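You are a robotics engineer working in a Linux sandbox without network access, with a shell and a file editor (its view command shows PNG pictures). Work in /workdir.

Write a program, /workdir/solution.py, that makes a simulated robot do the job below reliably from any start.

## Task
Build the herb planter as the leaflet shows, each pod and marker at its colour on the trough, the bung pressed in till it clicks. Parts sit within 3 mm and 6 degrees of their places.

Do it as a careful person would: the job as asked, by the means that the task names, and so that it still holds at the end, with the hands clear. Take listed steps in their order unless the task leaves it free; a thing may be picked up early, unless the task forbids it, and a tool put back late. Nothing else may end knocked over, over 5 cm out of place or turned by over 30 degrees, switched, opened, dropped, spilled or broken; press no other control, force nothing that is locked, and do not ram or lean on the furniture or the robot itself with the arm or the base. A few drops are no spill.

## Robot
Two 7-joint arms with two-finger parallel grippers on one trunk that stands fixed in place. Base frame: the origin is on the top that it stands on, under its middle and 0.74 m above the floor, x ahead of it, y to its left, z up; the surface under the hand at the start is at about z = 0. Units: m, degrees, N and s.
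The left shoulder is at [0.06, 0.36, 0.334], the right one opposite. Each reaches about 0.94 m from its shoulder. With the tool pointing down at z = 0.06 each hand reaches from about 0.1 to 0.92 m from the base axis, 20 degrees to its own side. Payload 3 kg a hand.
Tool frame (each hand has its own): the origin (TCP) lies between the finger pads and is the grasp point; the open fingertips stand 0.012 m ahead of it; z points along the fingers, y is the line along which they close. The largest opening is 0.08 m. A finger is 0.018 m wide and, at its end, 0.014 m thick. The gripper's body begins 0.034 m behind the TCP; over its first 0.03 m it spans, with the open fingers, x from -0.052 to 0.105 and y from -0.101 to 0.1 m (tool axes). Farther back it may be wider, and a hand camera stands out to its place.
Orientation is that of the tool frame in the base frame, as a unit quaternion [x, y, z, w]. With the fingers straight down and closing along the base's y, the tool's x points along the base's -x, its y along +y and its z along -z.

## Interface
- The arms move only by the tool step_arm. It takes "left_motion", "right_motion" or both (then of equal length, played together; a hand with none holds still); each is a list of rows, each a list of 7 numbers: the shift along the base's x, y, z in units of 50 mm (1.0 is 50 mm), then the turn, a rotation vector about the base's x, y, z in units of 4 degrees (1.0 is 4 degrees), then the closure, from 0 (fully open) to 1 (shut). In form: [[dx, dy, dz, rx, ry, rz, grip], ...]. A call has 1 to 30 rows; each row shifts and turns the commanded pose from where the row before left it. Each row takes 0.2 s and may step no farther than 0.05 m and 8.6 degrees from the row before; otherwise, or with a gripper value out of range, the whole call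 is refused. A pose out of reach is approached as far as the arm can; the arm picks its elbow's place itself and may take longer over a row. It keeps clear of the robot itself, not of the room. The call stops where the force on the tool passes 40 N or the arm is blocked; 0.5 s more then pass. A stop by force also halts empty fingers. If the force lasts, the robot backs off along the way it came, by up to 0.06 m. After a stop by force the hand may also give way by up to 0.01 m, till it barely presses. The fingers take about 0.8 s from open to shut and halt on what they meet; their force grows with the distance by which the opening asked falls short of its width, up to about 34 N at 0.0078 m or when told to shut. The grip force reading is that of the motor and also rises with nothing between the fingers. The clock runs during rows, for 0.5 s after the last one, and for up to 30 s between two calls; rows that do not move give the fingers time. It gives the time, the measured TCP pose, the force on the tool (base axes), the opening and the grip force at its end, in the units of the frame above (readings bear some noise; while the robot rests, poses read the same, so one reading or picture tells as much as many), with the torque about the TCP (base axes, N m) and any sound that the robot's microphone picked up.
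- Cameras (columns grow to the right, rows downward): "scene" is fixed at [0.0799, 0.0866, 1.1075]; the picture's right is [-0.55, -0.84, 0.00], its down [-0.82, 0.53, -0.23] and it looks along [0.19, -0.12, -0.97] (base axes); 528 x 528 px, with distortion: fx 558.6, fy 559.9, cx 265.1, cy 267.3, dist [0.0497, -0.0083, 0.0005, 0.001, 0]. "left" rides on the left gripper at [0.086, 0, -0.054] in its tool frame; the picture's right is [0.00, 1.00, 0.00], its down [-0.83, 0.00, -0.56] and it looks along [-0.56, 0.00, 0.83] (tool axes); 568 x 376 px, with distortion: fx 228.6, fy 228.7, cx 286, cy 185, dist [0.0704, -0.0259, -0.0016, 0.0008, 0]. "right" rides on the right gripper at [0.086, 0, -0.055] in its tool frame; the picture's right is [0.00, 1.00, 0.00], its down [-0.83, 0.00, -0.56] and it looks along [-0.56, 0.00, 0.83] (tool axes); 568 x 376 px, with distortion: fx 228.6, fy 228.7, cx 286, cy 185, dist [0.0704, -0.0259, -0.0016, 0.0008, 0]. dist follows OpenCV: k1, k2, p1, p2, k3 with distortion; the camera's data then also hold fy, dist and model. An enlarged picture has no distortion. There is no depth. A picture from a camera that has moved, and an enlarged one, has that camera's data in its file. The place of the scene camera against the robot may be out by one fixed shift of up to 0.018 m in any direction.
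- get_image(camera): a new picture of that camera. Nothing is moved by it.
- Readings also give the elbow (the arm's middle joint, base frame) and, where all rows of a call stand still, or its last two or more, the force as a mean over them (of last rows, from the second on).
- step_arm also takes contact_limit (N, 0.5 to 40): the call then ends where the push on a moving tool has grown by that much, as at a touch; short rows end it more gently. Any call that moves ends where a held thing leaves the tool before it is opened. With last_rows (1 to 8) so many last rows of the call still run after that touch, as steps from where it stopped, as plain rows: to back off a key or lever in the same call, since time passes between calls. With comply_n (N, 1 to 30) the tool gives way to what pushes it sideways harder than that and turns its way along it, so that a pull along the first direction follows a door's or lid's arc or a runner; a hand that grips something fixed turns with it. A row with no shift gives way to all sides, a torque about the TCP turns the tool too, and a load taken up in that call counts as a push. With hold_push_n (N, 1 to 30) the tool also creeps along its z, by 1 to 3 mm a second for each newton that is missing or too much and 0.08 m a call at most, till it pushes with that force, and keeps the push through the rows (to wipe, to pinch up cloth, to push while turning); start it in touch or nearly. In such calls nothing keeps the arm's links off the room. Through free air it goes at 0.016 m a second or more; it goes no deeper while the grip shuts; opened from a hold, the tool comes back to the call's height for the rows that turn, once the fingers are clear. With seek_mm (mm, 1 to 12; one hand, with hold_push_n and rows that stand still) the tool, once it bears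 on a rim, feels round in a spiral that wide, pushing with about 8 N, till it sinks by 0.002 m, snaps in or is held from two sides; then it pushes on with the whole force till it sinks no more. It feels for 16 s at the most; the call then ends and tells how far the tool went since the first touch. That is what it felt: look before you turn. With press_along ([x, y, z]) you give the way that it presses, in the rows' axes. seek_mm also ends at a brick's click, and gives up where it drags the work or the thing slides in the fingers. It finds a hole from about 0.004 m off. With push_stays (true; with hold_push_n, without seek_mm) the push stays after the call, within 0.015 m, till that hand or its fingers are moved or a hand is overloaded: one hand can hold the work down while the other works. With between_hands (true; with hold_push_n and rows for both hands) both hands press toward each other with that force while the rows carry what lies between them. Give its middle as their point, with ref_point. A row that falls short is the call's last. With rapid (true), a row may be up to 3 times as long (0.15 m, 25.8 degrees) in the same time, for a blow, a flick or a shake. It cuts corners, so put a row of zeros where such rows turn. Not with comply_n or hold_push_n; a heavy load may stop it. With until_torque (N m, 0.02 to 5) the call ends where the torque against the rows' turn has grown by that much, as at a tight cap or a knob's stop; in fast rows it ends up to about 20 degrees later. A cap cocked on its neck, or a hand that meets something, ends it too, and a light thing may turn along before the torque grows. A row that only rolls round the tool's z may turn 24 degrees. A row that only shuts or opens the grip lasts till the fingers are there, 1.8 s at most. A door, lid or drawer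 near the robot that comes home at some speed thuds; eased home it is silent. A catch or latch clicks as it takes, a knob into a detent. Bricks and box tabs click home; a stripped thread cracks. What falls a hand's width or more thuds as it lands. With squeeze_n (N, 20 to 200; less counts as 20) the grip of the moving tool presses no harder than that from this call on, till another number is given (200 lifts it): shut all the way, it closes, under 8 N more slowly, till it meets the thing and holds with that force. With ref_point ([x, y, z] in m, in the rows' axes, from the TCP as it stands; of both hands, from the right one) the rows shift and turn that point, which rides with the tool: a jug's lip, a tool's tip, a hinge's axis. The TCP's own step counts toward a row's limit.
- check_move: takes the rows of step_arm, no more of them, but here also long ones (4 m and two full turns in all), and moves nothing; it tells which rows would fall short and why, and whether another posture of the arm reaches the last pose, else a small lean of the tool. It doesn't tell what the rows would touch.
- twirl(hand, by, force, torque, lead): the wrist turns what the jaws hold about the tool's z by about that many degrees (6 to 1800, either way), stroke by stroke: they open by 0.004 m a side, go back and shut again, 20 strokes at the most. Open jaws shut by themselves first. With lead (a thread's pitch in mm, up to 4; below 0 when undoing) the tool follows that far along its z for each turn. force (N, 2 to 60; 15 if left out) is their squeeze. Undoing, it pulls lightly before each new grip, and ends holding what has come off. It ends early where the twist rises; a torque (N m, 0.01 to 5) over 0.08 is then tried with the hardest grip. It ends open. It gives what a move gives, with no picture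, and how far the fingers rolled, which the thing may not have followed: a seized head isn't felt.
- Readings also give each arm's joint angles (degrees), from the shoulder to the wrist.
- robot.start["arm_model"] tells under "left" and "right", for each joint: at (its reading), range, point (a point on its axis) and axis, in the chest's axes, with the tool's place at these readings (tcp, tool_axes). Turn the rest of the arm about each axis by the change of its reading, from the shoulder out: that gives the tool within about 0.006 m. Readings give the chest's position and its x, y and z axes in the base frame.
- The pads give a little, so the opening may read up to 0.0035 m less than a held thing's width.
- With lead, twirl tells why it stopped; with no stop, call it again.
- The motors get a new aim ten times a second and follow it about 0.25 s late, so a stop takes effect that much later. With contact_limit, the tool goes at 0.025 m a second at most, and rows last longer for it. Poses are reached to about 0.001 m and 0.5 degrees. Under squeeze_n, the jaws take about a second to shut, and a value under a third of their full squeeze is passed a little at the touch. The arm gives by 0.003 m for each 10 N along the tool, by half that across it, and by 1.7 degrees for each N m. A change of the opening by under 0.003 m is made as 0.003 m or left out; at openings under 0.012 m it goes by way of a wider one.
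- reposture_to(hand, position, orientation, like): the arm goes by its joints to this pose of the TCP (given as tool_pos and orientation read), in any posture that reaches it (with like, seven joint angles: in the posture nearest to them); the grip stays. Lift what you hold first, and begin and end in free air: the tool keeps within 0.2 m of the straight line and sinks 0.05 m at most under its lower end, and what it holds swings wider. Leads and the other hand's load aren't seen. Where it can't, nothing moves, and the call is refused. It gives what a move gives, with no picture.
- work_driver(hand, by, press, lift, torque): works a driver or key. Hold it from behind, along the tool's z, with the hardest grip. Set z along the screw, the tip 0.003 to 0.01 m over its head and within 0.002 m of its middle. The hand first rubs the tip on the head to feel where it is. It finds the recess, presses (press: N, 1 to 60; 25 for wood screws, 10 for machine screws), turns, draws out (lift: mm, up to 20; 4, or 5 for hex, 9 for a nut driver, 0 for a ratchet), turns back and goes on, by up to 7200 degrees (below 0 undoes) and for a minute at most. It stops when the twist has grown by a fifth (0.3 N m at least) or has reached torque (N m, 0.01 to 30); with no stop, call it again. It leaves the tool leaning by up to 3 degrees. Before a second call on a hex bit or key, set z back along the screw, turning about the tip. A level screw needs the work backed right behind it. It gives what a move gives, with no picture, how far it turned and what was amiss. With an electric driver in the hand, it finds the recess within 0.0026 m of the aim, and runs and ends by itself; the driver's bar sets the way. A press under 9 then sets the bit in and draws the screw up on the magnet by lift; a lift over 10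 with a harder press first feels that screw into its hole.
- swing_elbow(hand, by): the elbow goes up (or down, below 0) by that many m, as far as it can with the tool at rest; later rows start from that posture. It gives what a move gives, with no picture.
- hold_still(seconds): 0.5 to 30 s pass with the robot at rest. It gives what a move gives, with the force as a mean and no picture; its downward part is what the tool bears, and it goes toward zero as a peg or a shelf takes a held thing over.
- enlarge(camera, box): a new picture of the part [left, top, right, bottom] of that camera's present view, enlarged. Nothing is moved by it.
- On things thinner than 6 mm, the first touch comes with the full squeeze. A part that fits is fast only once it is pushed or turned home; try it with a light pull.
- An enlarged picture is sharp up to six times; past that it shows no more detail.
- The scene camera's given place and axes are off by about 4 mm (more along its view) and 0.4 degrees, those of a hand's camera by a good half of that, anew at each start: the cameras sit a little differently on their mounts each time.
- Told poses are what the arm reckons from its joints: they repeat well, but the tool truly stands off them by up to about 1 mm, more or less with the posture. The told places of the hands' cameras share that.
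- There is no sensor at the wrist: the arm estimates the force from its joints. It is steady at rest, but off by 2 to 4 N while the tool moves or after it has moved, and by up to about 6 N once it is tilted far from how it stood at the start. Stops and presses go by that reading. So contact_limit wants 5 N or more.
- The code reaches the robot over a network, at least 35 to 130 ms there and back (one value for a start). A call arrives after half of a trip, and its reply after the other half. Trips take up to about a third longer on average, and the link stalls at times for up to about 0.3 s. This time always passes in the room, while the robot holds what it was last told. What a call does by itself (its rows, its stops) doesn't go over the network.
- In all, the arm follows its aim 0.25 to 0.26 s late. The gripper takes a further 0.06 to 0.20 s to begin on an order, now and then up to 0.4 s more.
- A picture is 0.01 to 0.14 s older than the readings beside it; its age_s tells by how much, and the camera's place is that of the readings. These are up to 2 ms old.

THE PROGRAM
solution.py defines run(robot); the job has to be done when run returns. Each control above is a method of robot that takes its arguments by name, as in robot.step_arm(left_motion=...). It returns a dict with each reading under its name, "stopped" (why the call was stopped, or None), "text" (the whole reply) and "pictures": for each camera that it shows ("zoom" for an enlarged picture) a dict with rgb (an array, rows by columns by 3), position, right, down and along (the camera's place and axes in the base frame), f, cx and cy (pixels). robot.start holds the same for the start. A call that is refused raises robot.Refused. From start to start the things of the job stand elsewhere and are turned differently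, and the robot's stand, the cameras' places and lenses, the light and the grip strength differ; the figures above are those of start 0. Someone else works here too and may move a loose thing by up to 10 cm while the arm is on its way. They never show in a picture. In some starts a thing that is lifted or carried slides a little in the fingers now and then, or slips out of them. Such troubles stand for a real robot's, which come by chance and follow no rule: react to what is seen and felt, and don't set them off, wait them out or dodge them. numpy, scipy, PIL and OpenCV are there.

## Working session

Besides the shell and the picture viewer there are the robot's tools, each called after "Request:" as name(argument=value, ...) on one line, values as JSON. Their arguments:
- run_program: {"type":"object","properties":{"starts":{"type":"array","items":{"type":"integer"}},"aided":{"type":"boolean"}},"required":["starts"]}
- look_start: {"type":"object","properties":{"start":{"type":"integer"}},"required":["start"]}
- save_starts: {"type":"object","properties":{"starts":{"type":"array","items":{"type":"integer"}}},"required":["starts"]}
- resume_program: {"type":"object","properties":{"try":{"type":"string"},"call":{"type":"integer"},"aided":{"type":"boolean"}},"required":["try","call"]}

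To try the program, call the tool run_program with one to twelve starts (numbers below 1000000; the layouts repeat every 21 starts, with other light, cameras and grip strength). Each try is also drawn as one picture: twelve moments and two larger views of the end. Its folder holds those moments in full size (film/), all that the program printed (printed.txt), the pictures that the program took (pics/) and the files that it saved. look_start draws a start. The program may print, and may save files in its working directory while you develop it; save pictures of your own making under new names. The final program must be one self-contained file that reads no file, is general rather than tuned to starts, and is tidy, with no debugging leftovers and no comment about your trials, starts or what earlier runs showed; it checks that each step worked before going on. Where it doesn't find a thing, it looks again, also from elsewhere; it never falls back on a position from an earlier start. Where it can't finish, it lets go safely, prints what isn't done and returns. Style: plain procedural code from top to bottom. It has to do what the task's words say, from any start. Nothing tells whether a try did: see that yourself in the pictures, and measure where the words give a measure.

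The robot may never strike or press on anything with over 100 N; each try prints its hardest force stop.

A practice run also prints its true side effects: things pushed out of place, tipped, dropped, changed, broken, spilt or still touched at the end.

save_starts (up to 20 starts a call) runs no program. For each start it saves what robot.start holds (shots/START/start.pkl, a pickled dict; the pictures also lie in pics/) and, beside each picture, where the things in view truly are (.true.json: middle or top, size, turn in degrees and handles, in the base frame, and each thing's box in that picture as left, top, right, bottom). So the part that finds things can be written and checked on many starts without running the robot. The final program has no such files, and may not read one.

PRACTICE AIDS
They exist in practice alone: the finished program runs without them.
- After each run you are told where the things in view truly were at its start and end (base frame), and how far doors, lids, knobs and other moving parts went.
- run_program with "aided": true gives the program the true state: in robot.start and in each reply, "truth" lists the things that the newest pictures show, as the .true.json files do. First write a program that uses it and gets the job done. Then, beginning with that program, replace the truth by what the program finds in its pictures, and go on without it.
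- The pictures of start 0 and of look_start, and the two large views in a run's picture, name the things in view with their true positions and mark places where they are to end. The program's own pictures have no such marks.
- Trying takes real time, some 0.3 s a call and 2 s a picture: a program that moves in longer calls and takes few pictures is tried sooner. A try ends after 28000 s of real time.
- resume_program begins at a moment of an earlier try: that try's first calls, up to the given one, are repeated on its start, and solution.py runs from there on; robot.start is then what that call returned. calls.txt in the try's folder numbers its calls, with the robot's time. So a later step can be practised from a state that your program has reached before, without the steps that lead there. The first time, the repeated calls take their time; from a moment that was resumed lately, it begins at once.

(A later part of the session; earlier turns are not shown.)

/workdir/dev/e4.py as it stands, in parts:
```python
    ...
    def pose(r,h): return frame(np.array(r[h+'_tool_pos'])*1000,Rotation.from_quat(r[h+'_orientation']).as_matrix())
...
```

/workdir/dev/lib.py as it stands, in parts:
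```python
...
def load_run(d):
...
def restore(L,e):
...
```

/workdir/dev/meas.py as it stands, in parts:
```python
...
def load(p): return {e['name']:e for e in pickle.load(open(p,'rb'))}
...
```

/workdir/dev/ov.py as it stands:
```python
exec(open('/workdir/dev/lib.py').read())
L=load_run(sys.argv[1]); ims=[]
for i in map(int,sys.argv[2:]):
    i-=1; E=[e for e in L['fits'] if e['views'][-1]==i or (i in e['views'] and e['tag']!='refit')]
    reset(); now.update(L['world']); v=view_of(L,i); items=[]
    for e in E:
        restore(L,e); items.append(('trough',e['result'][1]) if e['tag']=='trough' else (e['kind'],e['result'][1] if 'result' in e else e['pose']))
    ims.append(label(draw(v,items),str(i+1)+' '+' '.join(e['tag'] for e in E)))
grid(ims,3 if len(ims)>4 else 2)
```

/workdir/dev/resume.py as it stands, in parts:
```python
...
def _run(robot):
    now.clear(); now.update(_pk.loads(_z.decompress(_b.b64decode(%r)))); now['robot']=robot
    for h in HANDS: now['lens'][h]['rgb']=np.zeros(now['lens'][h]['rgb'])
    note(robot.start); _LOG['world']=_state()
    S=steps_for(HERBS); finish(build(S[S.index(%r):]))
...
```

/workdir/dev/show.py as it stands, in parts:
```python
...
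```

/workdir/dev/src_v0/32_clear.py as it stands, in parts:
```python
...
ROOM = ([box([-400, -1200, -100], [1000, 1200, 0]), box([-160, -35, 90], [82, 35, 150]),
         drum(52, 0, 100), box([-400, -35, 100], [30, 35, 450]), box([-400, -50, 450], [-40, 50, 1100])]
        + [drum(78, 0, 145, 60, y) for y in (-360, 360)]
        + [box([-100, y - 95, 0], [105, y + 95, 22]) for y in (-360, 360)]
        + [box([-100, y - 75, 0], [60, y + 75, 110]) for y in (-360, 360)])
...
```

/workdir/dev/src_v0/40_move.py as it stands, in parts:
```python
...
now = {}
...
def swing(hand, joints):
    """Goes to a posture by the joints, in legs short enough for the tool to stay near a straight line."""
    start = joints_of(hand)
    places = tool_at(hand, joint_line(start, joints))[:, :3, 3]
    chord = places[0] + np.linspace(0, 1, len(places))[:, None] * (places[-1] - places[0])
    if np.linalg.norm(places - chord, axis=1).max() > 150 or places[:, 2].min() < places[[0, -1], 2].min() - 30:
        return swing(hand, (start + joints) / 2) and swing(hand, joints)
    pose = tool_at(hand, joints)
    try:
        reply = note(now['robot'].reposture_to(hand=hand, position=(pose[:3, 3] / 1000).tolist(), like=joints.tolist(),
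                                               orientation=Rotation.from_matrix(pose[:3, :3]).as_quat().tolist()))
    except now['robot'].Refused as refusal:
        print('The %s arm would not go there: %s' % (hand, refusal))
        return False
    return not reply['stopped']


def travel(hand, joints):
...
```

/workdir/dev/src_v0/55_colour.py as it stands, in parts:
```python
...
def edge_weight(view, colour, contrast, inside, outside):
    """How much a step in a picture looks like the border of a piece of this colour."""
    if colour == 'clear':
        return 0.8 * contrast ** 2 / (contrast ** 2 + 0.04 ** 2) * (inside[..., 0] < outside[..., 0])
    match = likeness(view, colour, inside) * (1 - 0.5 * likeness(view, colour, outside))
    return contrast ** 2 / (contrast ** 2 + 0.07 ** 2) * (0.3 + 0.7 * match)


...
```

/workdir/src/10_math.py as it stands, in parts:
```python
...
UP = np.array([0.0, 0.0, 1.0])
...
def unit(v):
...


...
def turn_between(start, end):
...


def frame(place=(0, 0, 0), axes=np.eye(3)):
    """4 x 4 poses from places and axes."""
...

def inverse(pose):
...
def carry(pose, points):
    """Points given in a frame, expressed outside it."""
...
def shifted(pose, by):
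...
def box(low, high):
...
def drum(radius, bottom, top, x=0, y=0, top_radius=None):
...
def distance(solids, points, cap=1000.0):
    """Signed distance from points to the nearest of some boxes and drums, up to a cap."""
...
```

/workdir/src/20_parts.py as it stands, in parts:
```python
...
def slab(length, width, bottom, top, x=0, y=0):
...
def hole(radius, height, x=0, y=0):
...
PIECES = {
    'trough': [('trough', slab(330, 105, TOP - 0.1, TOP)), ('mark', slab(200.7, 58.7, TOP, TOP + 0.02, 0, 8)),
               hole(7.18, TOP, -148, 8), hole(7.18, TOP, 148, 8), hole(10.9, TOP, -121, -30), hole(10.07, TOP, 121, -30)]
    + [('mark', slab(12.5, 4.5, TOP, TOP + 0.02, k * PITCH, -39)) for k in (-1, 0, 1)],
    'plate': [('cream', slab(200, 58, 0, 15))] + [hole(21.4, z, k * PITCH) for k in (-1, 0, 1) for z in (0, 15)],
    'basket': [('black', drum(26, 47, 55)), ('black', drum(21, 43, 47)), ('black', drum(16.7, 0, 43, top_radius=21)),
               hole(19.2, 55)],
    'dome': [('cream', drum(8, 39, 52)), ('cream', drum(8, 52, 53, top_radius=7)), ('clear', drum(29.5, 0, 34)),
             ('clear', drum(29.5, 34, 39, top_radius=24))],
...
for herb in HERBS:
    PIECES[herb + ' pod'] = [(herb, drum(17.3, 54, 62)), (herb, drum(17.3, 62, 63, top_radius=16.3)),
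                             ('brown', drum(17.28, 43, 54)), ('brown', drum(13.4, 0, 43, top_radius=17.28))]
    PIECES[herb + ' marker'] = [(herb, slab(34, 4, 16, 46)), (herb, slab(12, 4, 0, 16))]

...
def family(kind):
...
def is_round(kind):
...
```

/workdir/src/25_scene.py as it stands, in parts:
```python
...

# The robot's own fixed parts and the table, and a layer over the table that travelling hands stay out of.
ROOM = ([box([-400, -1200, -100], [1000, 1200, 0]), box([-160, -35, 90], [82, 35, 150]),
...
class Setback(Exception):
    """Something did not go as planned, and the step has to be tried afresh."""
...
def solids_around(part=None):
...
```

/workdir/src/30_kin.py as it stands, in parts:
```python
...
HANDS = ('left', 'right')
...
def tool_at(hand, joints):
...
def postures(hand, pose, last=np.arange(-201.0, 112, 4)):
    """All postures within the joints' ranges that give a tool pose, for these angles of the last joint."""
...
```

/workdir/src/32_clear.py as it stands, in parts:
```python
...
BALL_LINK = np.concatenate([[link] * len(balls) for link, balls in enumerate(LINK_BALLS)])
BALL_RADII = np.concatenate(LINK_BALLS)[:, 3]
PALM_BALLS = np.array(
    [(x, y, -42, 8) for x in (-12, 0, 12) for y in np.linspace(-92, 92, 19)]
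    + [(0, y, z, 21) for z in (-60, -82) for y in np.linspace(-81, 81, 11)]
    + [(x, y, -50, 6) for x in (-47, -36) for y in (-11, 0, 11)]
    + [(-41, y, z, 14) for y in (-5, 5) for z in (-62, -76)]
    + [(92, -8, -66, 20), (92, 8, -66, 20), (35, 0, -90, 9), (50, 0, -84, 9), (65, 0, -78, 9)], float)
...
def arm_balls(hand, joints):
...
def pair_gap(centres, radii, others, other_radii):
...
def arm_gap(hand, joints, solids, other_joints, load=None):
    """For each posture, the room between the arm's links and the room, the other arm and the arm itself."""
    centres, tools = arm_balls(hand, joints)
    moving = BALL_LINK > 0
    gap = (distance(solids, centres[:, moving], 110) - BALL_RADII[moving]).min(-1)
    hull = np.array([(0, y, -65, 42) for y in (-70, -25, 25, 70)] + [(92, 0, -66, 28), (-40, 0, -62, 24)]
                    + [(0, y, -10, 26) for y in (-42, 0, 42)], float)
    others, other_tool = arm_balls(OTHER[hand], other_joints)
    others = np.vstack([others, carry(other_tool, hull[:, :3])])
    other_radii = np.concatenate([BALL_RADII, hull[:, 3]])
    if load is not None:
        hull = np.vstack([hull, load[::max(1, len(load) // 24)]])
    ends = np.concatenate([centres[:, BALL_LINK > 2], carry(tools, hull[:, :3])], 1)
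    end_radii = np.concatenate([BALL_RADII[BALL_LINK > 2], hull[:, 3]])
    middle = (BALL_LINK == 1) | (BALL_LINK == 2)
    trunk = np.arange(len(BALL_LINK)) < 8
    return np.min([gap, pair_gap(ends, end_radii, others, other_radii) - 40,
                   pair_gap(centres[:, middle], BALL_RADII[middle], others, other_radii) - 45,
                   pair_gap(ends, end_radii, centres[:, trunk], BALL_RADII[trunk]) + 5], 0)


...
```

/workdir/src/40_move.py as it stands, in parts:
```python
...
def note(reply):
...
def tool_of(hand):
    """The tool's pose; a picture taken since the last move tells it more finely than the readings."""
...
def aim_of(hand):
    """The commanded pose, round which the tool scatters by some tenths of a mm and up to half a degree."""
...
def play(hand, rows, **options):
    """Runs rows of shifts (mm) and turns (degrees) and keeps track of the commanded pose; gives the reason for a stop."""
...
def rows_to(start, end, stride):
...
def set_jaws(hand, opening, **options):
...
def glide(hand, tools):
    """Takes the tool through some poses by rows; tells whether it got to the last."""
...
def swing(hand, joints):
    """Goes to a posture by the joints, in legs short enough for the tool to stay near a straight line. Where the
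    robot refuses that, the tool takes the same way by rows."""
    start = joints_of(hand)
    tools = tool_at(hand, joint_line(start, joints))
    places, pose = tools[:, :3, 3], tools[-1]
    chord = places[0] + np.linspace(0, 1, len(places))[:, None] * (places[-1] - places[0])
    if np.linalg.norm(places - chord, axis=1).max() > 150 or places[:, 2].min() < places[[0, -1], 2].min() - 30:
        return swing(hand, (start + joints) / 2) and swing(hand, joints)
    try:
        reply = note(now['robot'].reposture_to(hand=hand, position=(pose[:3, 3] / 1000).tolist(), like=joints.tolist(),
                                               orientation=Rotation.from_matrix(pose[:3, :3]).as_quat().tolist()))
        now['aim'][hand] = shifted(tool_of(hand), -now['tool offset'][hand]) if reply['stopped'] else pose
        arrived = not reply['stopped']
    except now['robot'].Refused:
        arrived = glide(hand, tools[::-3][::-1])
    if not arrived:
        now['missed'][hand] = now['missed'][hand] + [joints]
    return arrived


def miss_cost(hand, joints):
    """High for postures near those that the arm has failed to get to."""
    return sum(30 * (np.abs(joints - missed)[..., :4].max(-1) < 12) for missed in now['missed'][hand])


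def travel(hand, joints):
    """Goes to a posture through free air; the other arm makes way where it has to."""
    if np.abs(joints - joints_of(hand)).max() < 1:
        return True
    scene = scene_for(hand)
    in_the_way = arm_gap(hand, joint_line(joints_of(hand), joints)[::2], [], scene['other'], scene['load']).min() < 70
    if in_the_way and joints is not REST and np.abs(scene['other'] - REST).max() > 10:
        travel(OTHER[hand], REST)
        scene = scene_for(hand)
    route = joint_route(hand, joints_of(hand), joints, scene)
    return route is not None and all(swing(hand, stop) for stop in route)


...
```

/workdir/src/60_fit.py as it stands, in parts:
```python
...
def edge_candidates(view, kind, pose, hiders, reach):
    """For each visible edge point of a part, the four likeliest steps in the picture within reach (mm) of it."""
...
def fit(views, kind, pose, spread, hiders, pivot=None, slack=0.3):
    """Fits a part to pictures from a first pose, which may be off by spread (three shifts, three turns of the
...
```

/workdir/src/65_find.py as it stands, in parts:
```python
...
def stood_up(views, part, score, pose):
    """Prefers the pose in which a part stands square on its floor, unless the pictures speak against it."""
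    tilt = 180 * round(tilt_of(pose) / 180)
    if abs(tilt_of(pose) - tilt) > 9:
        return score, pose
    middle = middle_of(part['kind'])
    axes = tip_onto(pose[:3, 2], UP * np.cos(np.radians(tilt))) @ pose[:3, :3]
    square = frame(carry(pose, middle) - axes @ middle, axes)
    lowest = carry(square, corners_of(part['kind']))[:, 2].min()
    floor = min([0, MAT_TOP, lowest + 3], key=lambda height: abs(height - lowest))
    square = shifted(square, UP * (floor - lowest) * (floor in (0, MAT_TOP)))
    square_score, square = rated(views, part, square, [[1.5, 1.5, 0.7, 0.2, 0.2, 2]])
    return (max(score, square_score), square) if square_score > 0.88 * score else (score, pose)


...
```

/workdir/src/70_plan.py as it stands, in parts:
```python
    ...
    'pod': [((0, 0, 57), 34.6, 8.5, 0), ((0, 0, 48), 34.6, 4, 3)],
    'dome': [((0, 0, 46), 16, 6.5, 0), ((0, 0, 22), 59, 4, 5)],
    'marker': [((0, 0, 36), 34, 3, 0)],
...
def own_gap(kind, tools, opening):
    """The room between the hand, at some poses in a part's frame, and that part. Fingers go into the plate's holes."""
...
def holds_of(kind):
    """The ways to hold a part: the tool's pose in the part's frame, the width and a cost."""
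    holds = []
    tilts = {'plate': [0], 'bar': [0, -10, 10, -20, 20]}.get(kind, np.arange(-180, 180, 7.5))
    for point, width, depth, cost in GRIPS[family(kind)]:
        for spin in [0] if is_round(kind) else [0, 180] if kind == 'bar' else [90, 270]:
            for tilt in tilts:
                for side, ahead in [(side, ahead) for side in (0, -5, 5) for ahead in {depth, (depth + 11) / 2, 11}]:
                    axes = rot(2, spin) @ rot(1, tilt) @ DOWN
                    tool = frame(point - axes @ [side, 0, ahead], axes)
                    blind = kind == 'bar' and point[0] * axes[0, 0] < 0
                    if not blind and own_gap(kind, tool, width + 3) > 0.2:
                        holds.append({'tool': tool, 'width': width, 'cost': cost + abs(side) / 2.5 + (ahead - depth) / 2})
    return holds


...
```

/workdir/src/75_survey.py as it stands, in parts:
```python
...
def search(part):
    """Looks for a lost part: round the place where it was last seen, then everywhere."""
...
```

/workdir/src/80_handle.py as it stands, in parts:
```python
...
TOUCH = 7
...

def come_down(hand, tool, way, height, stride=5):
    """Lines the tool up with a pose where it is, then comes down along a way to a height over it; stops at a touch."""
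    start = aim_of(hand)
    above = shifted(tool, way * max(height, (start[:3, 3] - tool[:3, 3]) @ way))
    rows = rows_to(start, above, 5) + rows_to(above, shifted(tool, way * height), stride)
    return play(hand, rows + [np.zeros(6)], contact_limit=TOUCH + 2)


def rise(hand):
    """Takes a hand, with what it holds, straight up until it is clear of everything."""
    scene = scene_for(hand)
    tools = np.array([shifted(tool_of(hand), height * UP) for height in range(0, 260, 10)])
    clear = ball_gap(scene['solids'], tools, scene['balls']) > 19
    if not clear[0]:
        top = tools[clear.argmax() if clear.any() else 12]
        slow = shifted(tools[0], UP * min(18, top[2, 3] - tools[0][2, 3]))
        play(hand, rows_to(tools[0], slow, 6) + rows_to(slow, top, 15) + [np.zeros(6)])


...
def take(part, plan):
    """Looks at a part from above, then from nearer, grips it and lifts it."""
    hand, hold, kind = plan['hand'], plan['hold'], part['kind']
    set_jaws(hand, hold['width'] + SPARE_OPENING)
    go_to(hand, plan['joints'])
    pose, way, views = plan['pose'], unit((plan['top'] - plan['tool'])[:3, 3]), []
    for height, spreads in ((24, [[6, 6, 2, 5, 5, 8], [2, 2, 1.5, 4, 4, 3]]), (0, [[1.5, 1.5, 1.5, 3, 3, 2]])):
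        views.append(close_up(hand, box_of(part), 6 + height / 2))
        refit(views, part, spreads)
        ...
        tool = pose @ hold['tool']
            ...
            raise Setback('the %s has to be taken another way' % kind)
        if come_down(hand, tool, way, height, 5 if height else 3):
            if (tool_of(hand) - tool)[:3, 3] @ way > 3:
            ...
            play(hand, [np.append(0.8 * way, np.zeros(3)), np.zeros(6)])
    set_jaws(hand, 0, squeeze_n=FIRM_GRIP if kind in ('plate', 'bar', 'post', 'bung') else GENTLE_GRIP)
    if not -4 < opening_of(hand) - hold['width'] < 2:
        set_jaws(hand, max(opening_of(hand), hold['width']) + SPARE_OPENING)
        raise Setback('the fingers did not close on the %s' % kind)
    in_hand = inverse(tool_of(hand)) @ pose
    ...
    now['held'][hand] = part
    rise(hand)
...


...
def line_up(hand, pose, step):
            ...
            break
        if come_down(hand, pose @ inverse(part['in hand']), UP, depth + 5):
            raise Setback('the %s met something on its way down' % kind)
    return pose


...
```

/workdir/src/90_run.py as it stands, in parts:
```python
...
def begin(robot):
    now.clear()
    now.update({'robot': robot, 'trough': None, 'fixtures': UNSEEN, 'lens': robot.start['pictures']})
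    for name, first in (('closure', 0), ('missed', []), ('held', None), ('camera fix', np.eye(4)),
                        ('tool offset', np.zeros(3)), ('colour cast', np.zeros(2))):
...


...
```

```bash
cd /workdir; export OMP_NUM_THREADS=1 OPENBLAS_NUM_THREADS=1; python3 - <<'P'
exec(open('/workdir/dev/lib.py').read())
import re
def gaps(q):
    C,T=arm_balls('left',q); P=carry(T,PALM_BALLS[:,:3]); W=C[BALL_LINK>=4]; WR=BALL_RADII[BALL_LINK>=4]
    return np.array([pair_gap(P,PALM_BALLS[:,3],C[BALL_LINK==l],BALL_RADII[BALL_LINK==l]) for l in (0,1,2,3)]+[pair_gap(W,WR,C[BALL_LINK==l],BALL_RADII[BALL_LINK==l]) for l in (0,1)]+[(distance(ROOM[1:],C,300)-BALL_RADII)[BALL_LINK>0].min()]).round()
L=load_run('023')
for e in L['events']:
    if "robot's body" in e[1]:
        q=np.array(eval(re.search(r'left_joint angles: (.*)',e[1]).group(1))); print(q,gaps(q))
D=pickle.load(open('runs/024_start0/self.pkl','rb'))
for e in D:
    if e['h']==e['b'] and 'every row' in e['t'] and e['d']==-10:
        rows=np.array(e['rows'])[:,:3]*50; P=e['p'][:3,3]+rows.cumsum(0); J=postures('left',frame(P[-1],e['p'][:3,:3]),np.arange(-205,115,1.))
        if len(J): q=J[np.argmin(np.abs(J-e['J']).sum(1))]; print('ok',q.round(),gaps(q))
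P
```

```text
[ -19.7  -21.5   65.9  164.3 -150.7  -16.9 -158.2] [ 64. 178. 259.  65.  17.  99.  90.]
[ -18.2  -21.6   64.8  164.3 -151.7  -17.3 -157.4] [ 63. 176. 258.  65.  17.  98.  92.]
[ -18.2  -21.6   64.8  164.3 -151.7  -17.3 -157.4] [ 63. 176. 258.  65.  17.  98.  92.]
[ -18.5  -21.5   65.5  164.2 -152.   -17.2 -156.2] [ 63. 176. 259.  64.  17.  98.  91.]
[ -18.2  -21.3   65.2  164.2 -152.3  -17.1 -156.5] [ 64. 177. 259.  64.  17.  98.  91.]
[ -17.4  -21.4   64.6  164.1 -153.   -17.3 -155.5] [ 63. 176. 258.  64.  17.  98.  92.]
[ -18.2  -17.8   69.4  162.9 -162.9  -15.5 -141.5] [ 65. 176. 261.  59.  16.  95.  85.]
[ -18.   -21.9   64.7  164.2 -151.6  -17.7 -157.1] [ 63. 176. 258.  64.  18.  98.  93.]
[ -18.5  -18.    69.5  162.9 -162.1  -15.6 -142.8] [ 65. 177. 260.  59.  16.  96.  86.]
[ -18.4  -21.5   64.8  164.3 -151.3  -17.2 -157.7] [ 64. 177. 259.  65.  17.  98.  91.]
[ -18.4  -21.5   64.8  164.3 -151.3  -17.2 -157.7] [ 64. 177. 259.  65.  17.  98.  91.]
ok [ 83. -35. -98. 174. -53.  58.  46.] [ 19. 163. 251.  56.  36. 127.  92.]
ok [ 63. -68. -74. 174. -47.  95.  53.] [ 11.  82. 191.  54.  39. 128. 120.]
ok [-43. -68.  74. 174.  47.  95.  12.] [ 25. 137. 171.  71.  39. 128. -19.]
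ok [-43. -68.  74. 174.  47.  95.  57.] [ -7. 111. 188.  52.   6. 110. -19.]
ok [  63.  -68.  -74.  174.  -47.   95. -172.] [ 57. 130. 218.  74.  39. 128. 120.]
ok [  83.  -35.  -98.  174.  -53.   58. -134.] [ 58. 210. 251.  56.  36. 127.  92.]
ok [  63.  -68.  -74.  174.  -47.   95. -127.] [ 57. 131. 191.  54.  39. 128. 120.]
ok [ 63. -68. -74. 174. -47.  95. -82.] [ 18.  86. 173.  57.  30. 117. 120.]
ok [ -43.  -68.   74.  174.   47.   95. -123.] [ -7. 111. 188.  52.  23. 125. -19.]
ok [-63. -35.  98. 174.  53.  58. -71.] [ 37. 193. 236.  63.  36. 127.  29.]
ok [-43. -68.  74. 174.  47.  95. -78.] [ 23. 128. 174.  59.  39. 128. -19.]
```

```bash
cd /workdir; export OMP_NUM_THREADS=1 OPENBLAS_NUM_THREADS=1; python3 dev/ov.py 023 72 73 78 79 82 89 90 96 98
```

```text
(no output)
```

View /workdir/dev/v.png

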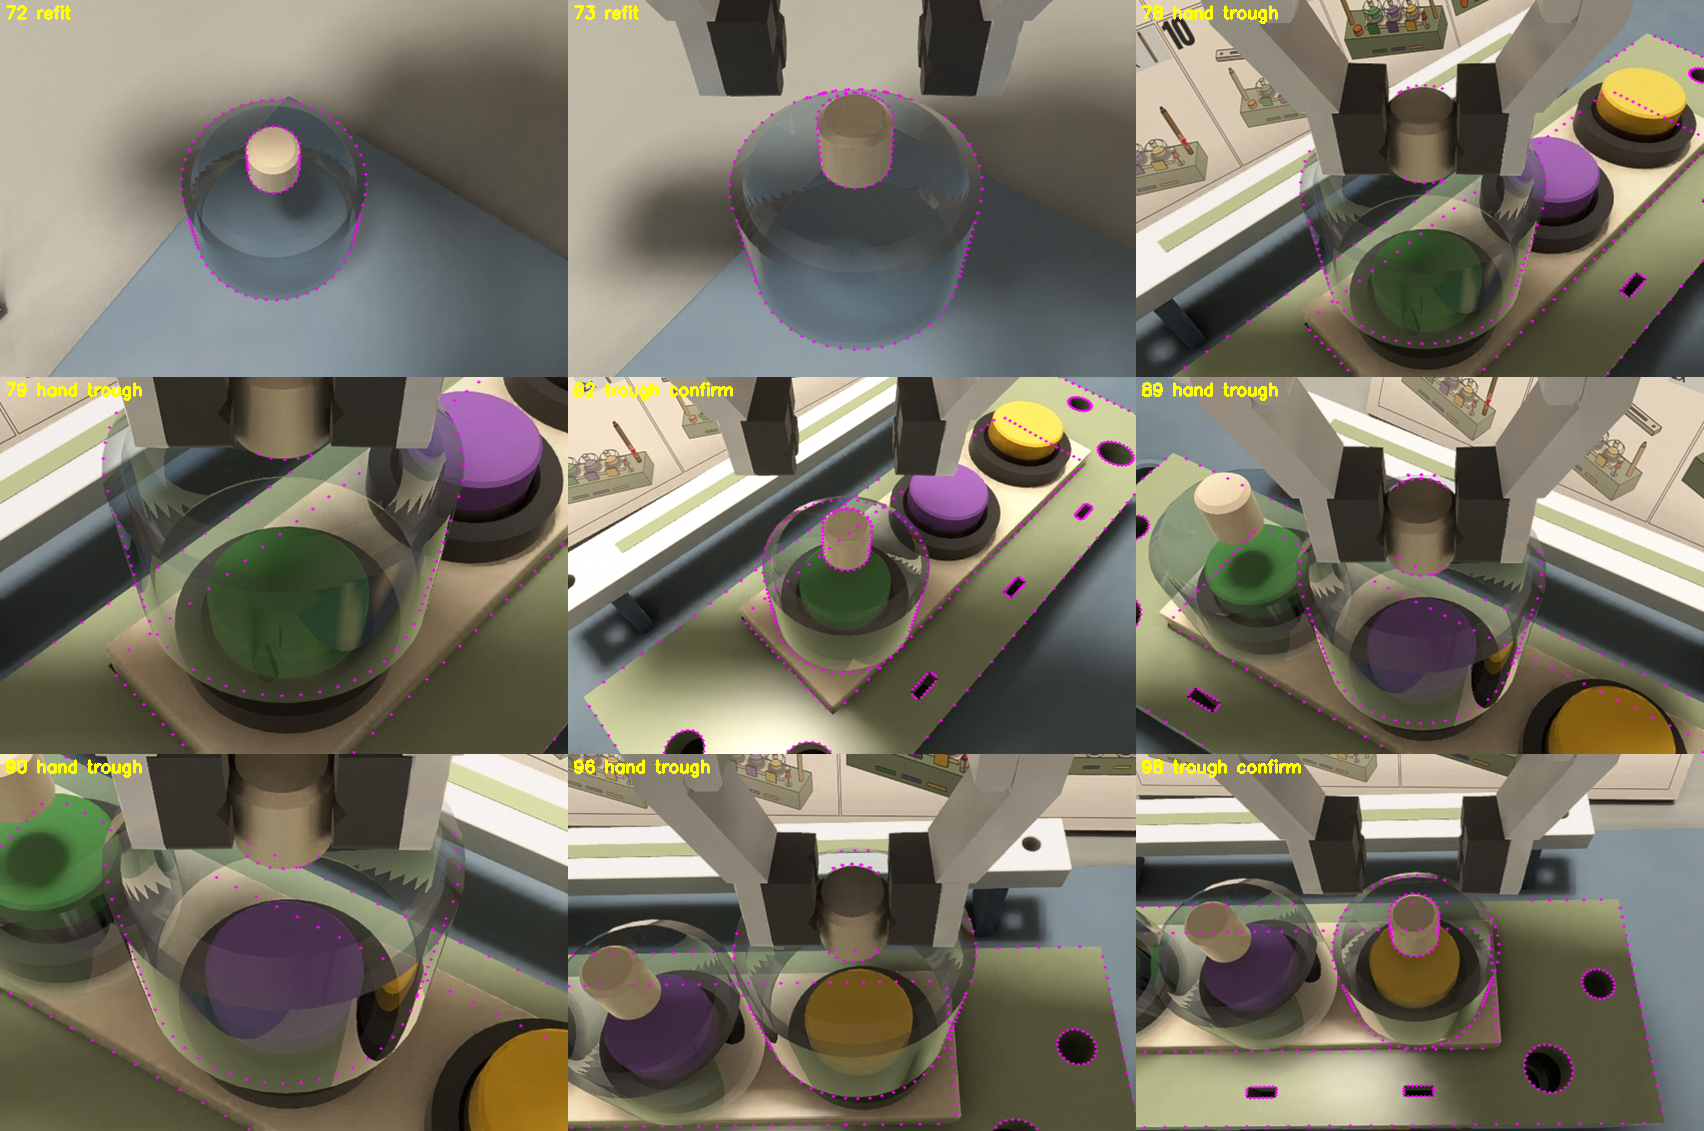

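```bash
cd /workdir; export OMP_NUM_THREADS=1 OPENBLAS_NUM_THREADS=1; cat > dev/d2.py <<'P'
# regress the profile of a kind from the pre-grasp and in-hand close-ups of runs: each group of views has a free pose
exec(open('/workdir/dev/lib.py').read())
import collections
def groups(runs,fam):
    for r in runs:
        L=load_run(r); E=[e for e in L['fits'] if family(e['kind'])==fam]
        for a,b in zip(E,E[1:]):
            if a['tag']=='refit' and len(a['views'])==2 and b['tag']=='hand': yield L,a,b
def resid(views,kind,pose,hid,acc):
    for v in views:
        m=edge_candidates(v,kind,pose,hid,1.5)
        if not m: continue
        k=(m['weights']/(1+(m['places']/0.6)**2)).argmax(1); i=np.arange(len(k)); P=carry(inverse(pose),m['points']); N=m['normals']@pose[:3,:3]
        for p,n,d,w in zip(P,N,m['places'][i,k],m['weights'][i,k]):
            if is_round(kind):
                nr=n[:2]@unit(p[:2]); key=('side' if abs(n[2])<0.25 else 'up' if n[2]>0 else 'down',int(round(p[2]/4)*4) if abs(n[2])<0.25 else round(p[2],1),round(np.hypot(*p[:2])))
            else: a=np.abs(n).argmax(); key=('xyz'[a],round(abs(p[a]),1),round(p[2]/8)*8)
            acc[key].append((d,w))
for fam in sys.argv[2:]:
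    A=collections.defaultdict(list); H=collections.defaultdict(list)
    for L,a,b in groups(sys.argv[1].split(','),fam):
        V,part=restore(L,a); kind=part['kind']; hid=solids_around(part)
        p,s,n=fit(V,kind,a['result'][1],[1,1,1,.05,.05,1],hid,slack=.2); resid(V,kind,p,hid,A)
        W,part=restore(L,b); tool=W[0]['tool']; g=b['prior']; out=[]
        for sp in ([[.8,.6,.8,.6,.5,.6]],[[5,1,7,2,12,3],[1.5,.6,1.5,1,3,1]]):
            q=tool@g
            for x in sp: q,sc,_=fit(W,kind,q,x,[],tool,.15)
            d=inverse(tool)@q; out.append('%.2f %s %s'%(sc,(d-g)[:3,3],turn_between(g,d)))
        resid(W,kind,tool@g@inverse(a['result'][1])@p if 0 else q,[],H)
        print(fam,V[0]['hand'],'pre %.2f'%s,(p-a['result'][1])[:3,3],'z %.1f'%p[2,3],'|',' | '.join(out))
    for nm,X in (('pre',A),('hand',H)):
        print('  ',nm,'; '.join('%s %s r%s: %.2f w%.1f'%(*k,np.median([d for d,w in x if w>0.2] or [9]),np.mean([w for d,w in x])) for k,x in sorted(X.items()) if len(x)>11))
P
python3 - <<'P'
def sub(f,a,b,n=1):
    s=open(f).read(); assert a in s,(f,a); open(f,'w').write(s.replace(a,b,n))
sub('src/55_colour.py',"""        return 0.8 * contrast ** 2 / (contrast ** 2 + 0.04 ** 2) * (inside[..., 0] < outside[..., 0])""",
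"""        veiled = np.where(outside.mean(-1) < 55, inside[..., 1] > outside[..., 1], inside[..., 0] < outside[..., 0])
        return 0.8 * veiled * contrast ** 2 / (contrast ** 2 + 0.04 ** 2)""")
P
python3 dev/d2.py 023 dome pod basket marker plate
```

```text
dome right pre 0.60 [ 0.03 -0.03 -0.05] z 9.1 | 0.59 [-0.16  0.51  0.29] [-0.39 -0.19 -0.  ] | 0.59 [-0.19  0.52  0.29] [-0.43 -0.29 -0.01]
dome right pre 0.61 [ 0.18 -0.07 -0.3 ] z 8.7 | 0.57 [0.44 0.06 0.18] [0.29 0.11 0.04] | 0.56 [0.44 0.04 0.19] [0.35 0.13 0.15]
dome right pre 0.61 [-0.08  0.02 -0.3 ] z 9.0 | 0.53 [ 0.05  0.12 -0.04] [0.16 0.1  0.06] | 0.53 [ 0.06  0.09 -0.06] [0.19 0.1  0.23]
   pre down 39.0 r8: -0.05 w0.9; side 0 r29: 0.02 w0.5; side 0 r30: -0.00 w0.7; side 4 r30: 0.18 w0.5; side 16 r30: -0.02 w0.5; side 24 r30: -0.56 w0.8; side 32 r30: 0.00 w0.7; side 36 r29: 0.05 w0.8; side 36 r30: 0.09 w0.8; side 40 r8: 0.02 w0.8; side 44 r8: 0.03 w0.8; side 48 r8: -0.02 w0.9; side 52 r8: -0.03 w0.9; up 34.0 r29: 0.04 w0.6; up 34.0 r30: 0.05 w0.6; up 52.0 r8: -0.14 w0.9
   hand down 0.0 r29: 0.03 w0.7; down 39.0 r8: -0.03 w1.0; side 0 r29: -0.05 w0.6; side 0 r30: -0.04 w0.6; side 4 r29: 0.01 w0.6; side 16 r29: 0.17 w0.6; side 24 r29: 0.10 w0.8; side 24 r30: -0.00 w0.8; side 32 r29: -0.04 w0.7; side 32 r30: -0.01 w0.8; up 34.0 r29: 0.01 w0.8; up 34.0 r30: 0.05 w0.8; up 53.0 r7: -0.37 w0.5
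pod right pre 0.75 [ 0.05 -0.   -0.08] z 9.8 | 0.86 [-1.68  0.17  1.05] [ 0.07 -0.96  0.  ] | 0.87 [-1.74  0.17  1.07] [ 0.07 -1.   -0.01]
pod left pre 0.79 [-0.16 -0.03  0.19] z 11.1 | 0.82 [-1.24 -0.61  0.58] [ 0.73 -0.63  0.  ] | 0.82 [-1.3  -0.63  0.6 ] [ 0.77 -0.67  0.04]
pod right pre 0.73 [ 0.01 -0.02 -0.08] z 9.6 | 0.84 [-1.37  0.19  1.05] [ 0.05 -0.66 -0.  ] | 0.85 [-1.42  0.19  1.08] [ 0.06 -0.69 -0.  ]
   pre down 0.0 r13: -0.55 w0.9; down 54.0 r17: 0.04 w1.0; side 0 r13: -0.12 w0.9; side 8 r14: 0.05 w1.0; side 12 r15: 0.06 w1.0; side 16 r15: 0.05 w1.0; side 20 r15: 0.18 w1.0; side 24 r15: 0.12 w1.0; side 28 r16: 0.15 w0.9; side 32 r16: 0.12 w1.0; side 36 r17: 0.14 w1.0; side 44 r17: 0.04 w0.8; side 48 r17: -0.01 w0.5; side 52 r17: 0.14 w0.7; side 56 r17: 0.13 w1.0; side 60 r17: 0.14 w1.0; side 64 r17: 0.06 w1.0; up 54.0 r17: -0.05 w0.9; up 62.0 r17: 0.10 w1.0; up 63.0 r16: -0.05 w1.0
   hand down 0.0 r13: -0.14 w0.7; down 54.0 r17: -0.03 w1.0; side 0 r13: 0.08 w0.8; side 4 r14: 0.10 w1.0; side 8 r14: 0.09 w1.0; side 12 r15: 0.09 w1.0; side 16 r15: 0.08 w1.0; side 20 r15: 0.08 w0.9; side 24 r15: 0.09 w0.9; side 28 r16: 0.09 w1.0; side 32 r16: 0.08 w1.0; side 44 r17: -0.02 w1.0; up 54.0 r17: 0.02 w0.9; up 63.0 r16: -0.05 w1.0
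basket left pre 0.51 [ 0.12  0.   -0.16] z 9.7 | 0.45 [ 0.46  0.11 -0.08] [ 0.06 -0.21  0.  ] | 0.45 [ 0.47  0.11 -0.11] [ 0.01 -0.28  0.  ]
basket left pre 0.38 [ 0.01 -0.01 -0.  ] z 10.3 | 0.50 [ 0.48  0.07 -0.16] [ 0.04 -0.23  0.  ] | 0.51 [ 0.49  0.07 -0.19] [ 0.04 -0.29  0.  ]
basket left pre 0.47 [ 0.07 -0.    0.05] z 10.3 | 0.57 [ 0.52  0.19 -0.21] [-0.03 -0.21 -0.  ] | 0.57 [ 0.54  0.18 -0.23] [-0.02 -0.23 -0.05]
   pre down 0.0 r17: 0.27 w0.7; down 47.0 r26: 0.25 w0.4; down 55.0 r19: -0.50 w0.5; side 0 r17: 0.27 w0.4; side 4 r17: 0.30 w0.4; side 8 r17: 0.23 w0.5; side 48 r26: -0.12 w0.7; side 52 r26: -0.14 w0.9; side 56 r19: 0.29 w0.5; side 56 r26: -0.09 w0.9; up 55.0 r19: 0.03 w0.7; up 55.0 r26: 0.04 w0.9
   hand down 0.0 r17: 0.03 w0.7; down 47.0 r26: 0.01 w0.5; down 55.0 r19: -0.53 w0.6; side 0 r17: 0.22 w0.4; side 4 r17: 0.08 w0.5; side 8 r17: 0.02 w0.5; side 8 r18: -0.01 w0.5; side 12 r18: -0.06 w0.5; side 16 r18: -0.10 w0.6; side 20 r19: -0.12 w0.6; side 24 r19: -0.16 w0.6; side 28 r19: -0.21 w0.6; side 56 r19: -0.48 w0.5; up 55.0 r19: 0.02 w0.7; up 55.0 r26: 0.01 w0.9
marker right pre 0.86 [ 0.17  0.01 -0.15] z 8.8 | 0.50 [-1.56  0.19  0.24] [ 0.17 -0.69  0.02] | 0.51 [-1.57  0.08  0.18] [ 0.43 -1.13  0.54]
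marker right pre 0.78 [-0.04  0.01 -0.01] z 9.1 | 0.73 [-1.57  0.24 -0.01] [ 0.13 -1.21  0.17] | 0.69 [-0.98  0.15 -0.82] [ 0.6  -2.18  1.09]
   pre x 17.0 r24: -0.12 w0.9; x 17.0 r32: -0.10 w1.0; x 17.0 r40: -0.10 w1.0; x 17.0 r48: -0.03 w1.0; y 2.0 r48: -0.13 w0.9; z 46.0 r48: 0.07 w1.0
   hand x 6.0 r0: 0.10 w0.7; x 6.0 r8: 0.10 w0.5; y 2.0 r0: -0.00 w1.0; z 0.0 r0: -0.00 w0.7; z 46.0 r48: -0.00 w0.5
plate left pre 0.67 [-0.01 -0.01 -0.02] z 9.3 | 0.64 [-1.09  0.23  0.26] [-0.13 -0.23 -0.31] | 0.64 [-1.2   0.29  0.31] [-0.13 -0.29 -0.33]
   pre x 100.0 r16: -0.09 w0.9; y 29.0 r0: -0.16 w1.0; y 29.0 r8: -0.20 w0.9; y 29.0 r16: -0.37 w1.0; z 15.0 r16: 0.14 w0.8
   hand y 29.0 r0: -0.10 w1.0; z 15.0 r16: -0.02 w0.8
```

```bash
cd /workdir; export OMP_NUM_THREADS=1 OPENBLAS_NUM_THREADS=1; cat > dev/ed.py <<'P'
def sub(f,a,b,n=1):
    s=open(f).read(); assert a in s,(f,a); open(f,'w').write(s.replace(a,b,n))
def cut(f,a,b,new):
    s=open(f).read(); i=s.index(a); j=s.index(b,i) if b else len(s); open(f,'w').write(s[:i]+new+s[j:])
P
python3 - <<'P'
exec(open('dev/ed.py').read())
f='src/20_parts.py'
cut(f,"    PIECES[herb + ' pod']","    PIECES[herb + ' marker']","""    PIECES[herb + ' pod'] = [(herb, drum(17.4, 54, 62)), (herb, drum(17.4, 62, 63, top_radius=16.3)),
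                             ('brown', drum(17.38, 43, 54)), ('brown', drum(13.6, 1, 43, top_radius=17.38)),
                             ('brown', drum(12.5, 0, 1, top_radius=13.6))]
""")
sub(f,"slab(34, 4, 16, 46)","slab(33.8, 3.9, 16, 46)"); sub(f,"slab(12, 4, 0, 16)","slab(12, 3.9, 0, 16)")
sub(f,"drum(26, 47, 55)), ('black', drum(21, 43, 47)), ('black', drum(16.7, 0, 43, top_radius=21))","drum(25.9, 47, 55)), ('black', drum(21, 0, 47, top_radius=21))".replace("drum(21, 0, 47","drum(16.95, 0, 47"))
sub(f,"hole(19.2, 55)","hole(19.45, 55)")
sub(f,"slab(200, 58, 0, 15)","slab(199.8, 57.6, 0, 15)")
sub(f,"drum(8, 39, 52)), ('cream', drum(8, 52, 53, top_radius=7))","drum(8, 39, 51.6)), ('cream', drum(8, 51.6, 53, top_radius=6.5))")
f='src/70_plan.py'
sub(f,"[((0, 0, 46), 16, 6.5, 0)","[((0, 0, 48), 16, 7, 0)")
sub(f,"own_gap(kind, tool, width + 3) > 0.2","own_gap(kind, tool, width + 7) > 2")
f='src/25_scene.py'
cut(f,"# The robot's own fixed parts","LAYER =","""# The table, the robot's own fixed parts with the room that it keeps round them, and a layer over the table that
# travelling hands stay out of.
ROOM = ([box([-400, -1200, -100], [1000, 1200, 0]), box([-160, -35, 90], [82, 35, 150]),
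         drum(52, 0, 100), box([-400, -35, 100], [30, 35, 450]), box([-400, -50, 450], [-40, 50, 1100])]
        + [drum(102, 0, 160, 60, y) for y in (-360, 360)]
        + [box([-100, y - 115, 0], [125, y + 115, 42]) for y in (-360, 360)])
""")
f='src/32_clear.py'
sub(f,"[(92, 0, -66, 28), (-40, 0, -62, 24)]","[(100, 0, -66, 45), (-40, 0, -62, 24)]")
sub(f,"others, other_radii) - 40,","others, other_radii) - 30,")
sub(f,"BALL_RADII[trunk]) + 5]","BALL_RADII[trunk]) - 12]")
f='src/40_move.py'
cut(f,"def miss_cost","def travel",'''def miss_cost(hand, joints):
    """High for postures that put the hand about where it has failed before."""
    marks = np.array([(0, 0, -150), (60, 0, 0)])
    places = carry(tool_at(hand, joints), marks)
    return sum(25 * (np.linalg.norm(places - carry(tool, marks), axis=-1).max(-1) < 32) for tool in now['missed'][hand])


''')
sub(f,"""    if not arrived:
        now['missed'][hand] = now['missed'][hand] + [joints]
    return arrived""","    return arrived")
sub(f,"""        arrived = not reply['stopped']
    except now['robot'].Refused:
        arrived = glide(hand, tools[::-3][::-1])
    return arrived""","""        return not reply['stopped']
    except now['robot'].Refused:
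        return glide(hand, tools[::-3][::-1])""")
sub(f,"""    return route is not None and all(swing(hand, stop) for stop in route)
""","""    if route is not None and all(swing(hand, stop) for stop in route):
        return True
    now['missed'][hand].append(tool_at(hand, joints))
    return False
""")
f='src/90_run.py'
sub(f,"('missed', []), ","")
sub(f,"'lens': robot.start['pictures']}","'lens': robot.start['pictures'],\n                'missed': {hand: [] for hand in HANDS}}")
f='src/80_handle.py'
cut(f,"def come_down","def rise",'''def come_down(hand, tool, way, height):
    """Lines the tool up with a pose where it is, then comes down along a way to a height over it, slowly at the end.
    Gives how far above that height it has ended, as after a touch."""
    start = aim_of(hand)
    above = max(height, (start[:3, 3] - tool[:3, 3]) @ way)
    stops = [start] + [shifted(tool, way * level) for level in (above, min(above, max(height, 7)), height)]
    rows = [row for one, two, stride in zip(stops, stops[1:], (5, 4.5, 1.5)) for row in rows_to(one, two, stride)]
    play(hand, rows + [np.zeros(6)], contact_limit=TOUCH + 2)
    miss = (tool_of(hand) - stops[-1])[:3, 3]
    if np.linalg.norm(miss) > 3.2:
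        now['missed'][hand].append(start)
        raise Setback('the %s hand was held up on its way down' % hand)
    return miss @ way


''')
cut(f,"        if come_down(hand, tool, way, height, 5","    set_jaws(hand, 0, squeeze_n=FIRM","""        if come_down(hand, tool, way, height) > 0.8 and not height:
            play(hand, [np.append(0.8 * way, np.zeros(3)), np.zeros(6)])
""")
sub(f,"""        if come_down(hand, pose @ inverse(part['in hand']), UP, depth + 5):
            raise Setback('the %s met something on its way down' % kind)
""","""        come_down(hand, pose @ inverse(part['in hand']), UP, depth + 5)
""")
sub(f,"""        raise Setback('the fingers did not close""","""        now['missed'][hand].append(plan['top'])
        raise Setback('the fingers did not close""")
sub('src/65_find.py',"[[1.5, 1.5, 0.7, 0.2, 0.2, 2]]","[[1.5, 1.5, 1.2, 0.2, 0.2, 2]]")
sub('dev/resume.py',"note(robot.start);","note(robot.start); now['missed']={h:[] for h in HANDS};")
P
python3 dev/d2.py 023 pod basket | cut -c1-200 | grep -v '^  '; python3 dev/resume.py 023 'yellow marker'; dev/build.sh dev/tail.py dev/x1.py dev/r.py
```

```text
pod right pre 0.77 [ 0.23  0.21 -0.35] z 9.5 | 0.90 [-1.7   0.16  1.22] [ 0.08 -0.72 -0.  ] | 0.90 [-1.75  0.16  1.26] [ 0.09 -0.73 -0.01]
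pod left pre 0.84 [ 0.11  0.01 -0.06] z 10.8 | 0.88 [-1.2  -0.6   0.72] [ 0.73 -0.36  0.  ] | 0.88 [-1.23 -0.62  0.76] [ 0.76 -0.36  0.03]
pod right pre 0.79 [ 0.28 -0.08 -0.36] z 9.4 | 0.87 [-1.38  0.18  1.24] [ 0.07 -0.39 -0.  ] | 0.88 [-1.41  0.18  1.28] [ 0.07 -0.38 -0.  ]
basket left pre 0.54 [-0.05 -0.02  0.17] z 10.1 | 0.49 [ 0.17  0.12 -0.1 ] [ 0.07 -0.49  0.  ] | 0.49 [ 0.16  0.13 -0.12] [ 0.05 -0.59  0.01]
basket left pre 0.42 [0.23 0.1  0.38] z 10.6 | 0.56 [ 0.23  0.1  -0.21] [-0.08 -0.47  0.  ] | 0.57 [ 0.23  0.09 -0.25] [-0.04 -0.56 -0.  ]
basket left pre 0.50 [-0.09 -0.03  0.13] z 10.4 | 0.60 [ 0.3   0.18 -0.17] [ 0.01 -0.16 -0.01] | 0.60 [ 0.3   0.2  -0.18] [-0.06 -0.24 -0.03]
/workdir/runs/023_start0 call ['336', '631.4', 's', 'step_arm'] 631.4
1926 lines
```

Request:
resume_program(try="023_start0", call=336, aided=true)

```text
start 0: the program ran to its end; ended at 678 s after 4 calls; force stops 0; side effects: none; picture: runs/025_start0/film.png
truly, at the start (base frame, m): herb planter trough middle [0.348, -0.083, 0.041], turned -87.0 degrees; pot plate middle [0.204, -0.101, 0.018], turned 79.0 degrees; pot basket middle [0.291, -0.34, 0.038], turned -77.0 degrees; seedling dome middle [0.258, -0.475, 0.037], turned 178.0 degrees; basil pod middle [0.319, 0.141, 0.042], turned -87.0 degrees; basil marker middle [0.28, 0.204, 0.034], turned -87.0 degrees; pot basket middle [0.221, -0.335, 0.038], turned 93.0 degrees; seedling dome middle [0.358, -0.452, 0.037], turned -9.0 degrees; thyme pod middle [0.46, 0.18, 0.042], turned -155.0 degrees; thyme marker middle [0.335, 0.207, 0.034], turned -87.0 degrees; pot basket middle [0.37, -0.299, 0.038], turned 141.0 degrees; seedling dome middle [0.489, -0.418, 0.037], turned -102.0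 degrees; chives pod middle [0.254, 0.062, 0.042], turned -102.0 degrees; chives marker middle [0.225, 0.201, 0.034], turned -87.0 degrees; gauge tube middle [0.237, 0.267, 0.052], turned -87.0 degrees; level float middle [0.302, 0.27, 0.06], turned -87.0 degrees
truly, at the end (base frame, m): herb planter trough middle [0.348, -0.083, 0.041], turned -87.0 degrees; pot plate middle [0.355, -0.083, 0.074], turned 93.0 degrees; pot basket middle [0.355, -0.084, 0.063], turned -9.0 degrees; seedling dome middle [0.359, -0.148, 0.108], turned 15.0 degrees; basil pod middle [0.351, -0.017, 0.071], turned -88.0 degrees; basil marker middle [0.305, -0.02, 0.079], turned -87.0 degrees; pot basket middle [0.359, -0.149, 0.063], turned 168.0 degrees; seedling dome middle [0.354, -0.084, 0.108], turned 51.0 degrees; thyme pod middle [0.354, -0.083, 0.071], turned 174.0 degrees; thyme marker middle [0.309, -0.086, 0.079], turned -87.0 degrees; pot basket middle [0.351, -0.017, 0.063], turned 101.0 degrees; seedling dome middle [0.351, -0.017, 0.108], turned -93.0 degrees; chives pod middle [0.36, -0.147, 0.071], turned -146.0 degrees; chives marker middle [0.225, 0.201, 0.034], turned -87.0 degrees; gauge tube middle [0.237, 0.267, 0.052], turned -87.0 degrees; level float middle [0.302, 0.27, 0.06], turned -87.0 degrees
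Trying again: no way was found to take the yellow marker.
Trying again: no way was found to take the yellow marker.
Trying again: no way was found to take the yellow marker.
Trying again: no way was found to take the yellow marker.
Trying again: no way was found to take the yellow marker.
Trying again: no way was found to take the yellow marker.
Not done: [{'kind': 'yellow marker', 'place': (66.0, -39)}, {'kind': 'bung', 'place': (-121, -30)}, {'kind': 'tube', 'place': (121, -30)}, {'kind': 'float', 'place': (121, -30)}, {'kind': 'post', 'place': (148, 8)}, {'kind': 'post', 'place': (-148, 8)}, {'kind': 'bar', 'place': (0, 8)}]
cpu 43
```

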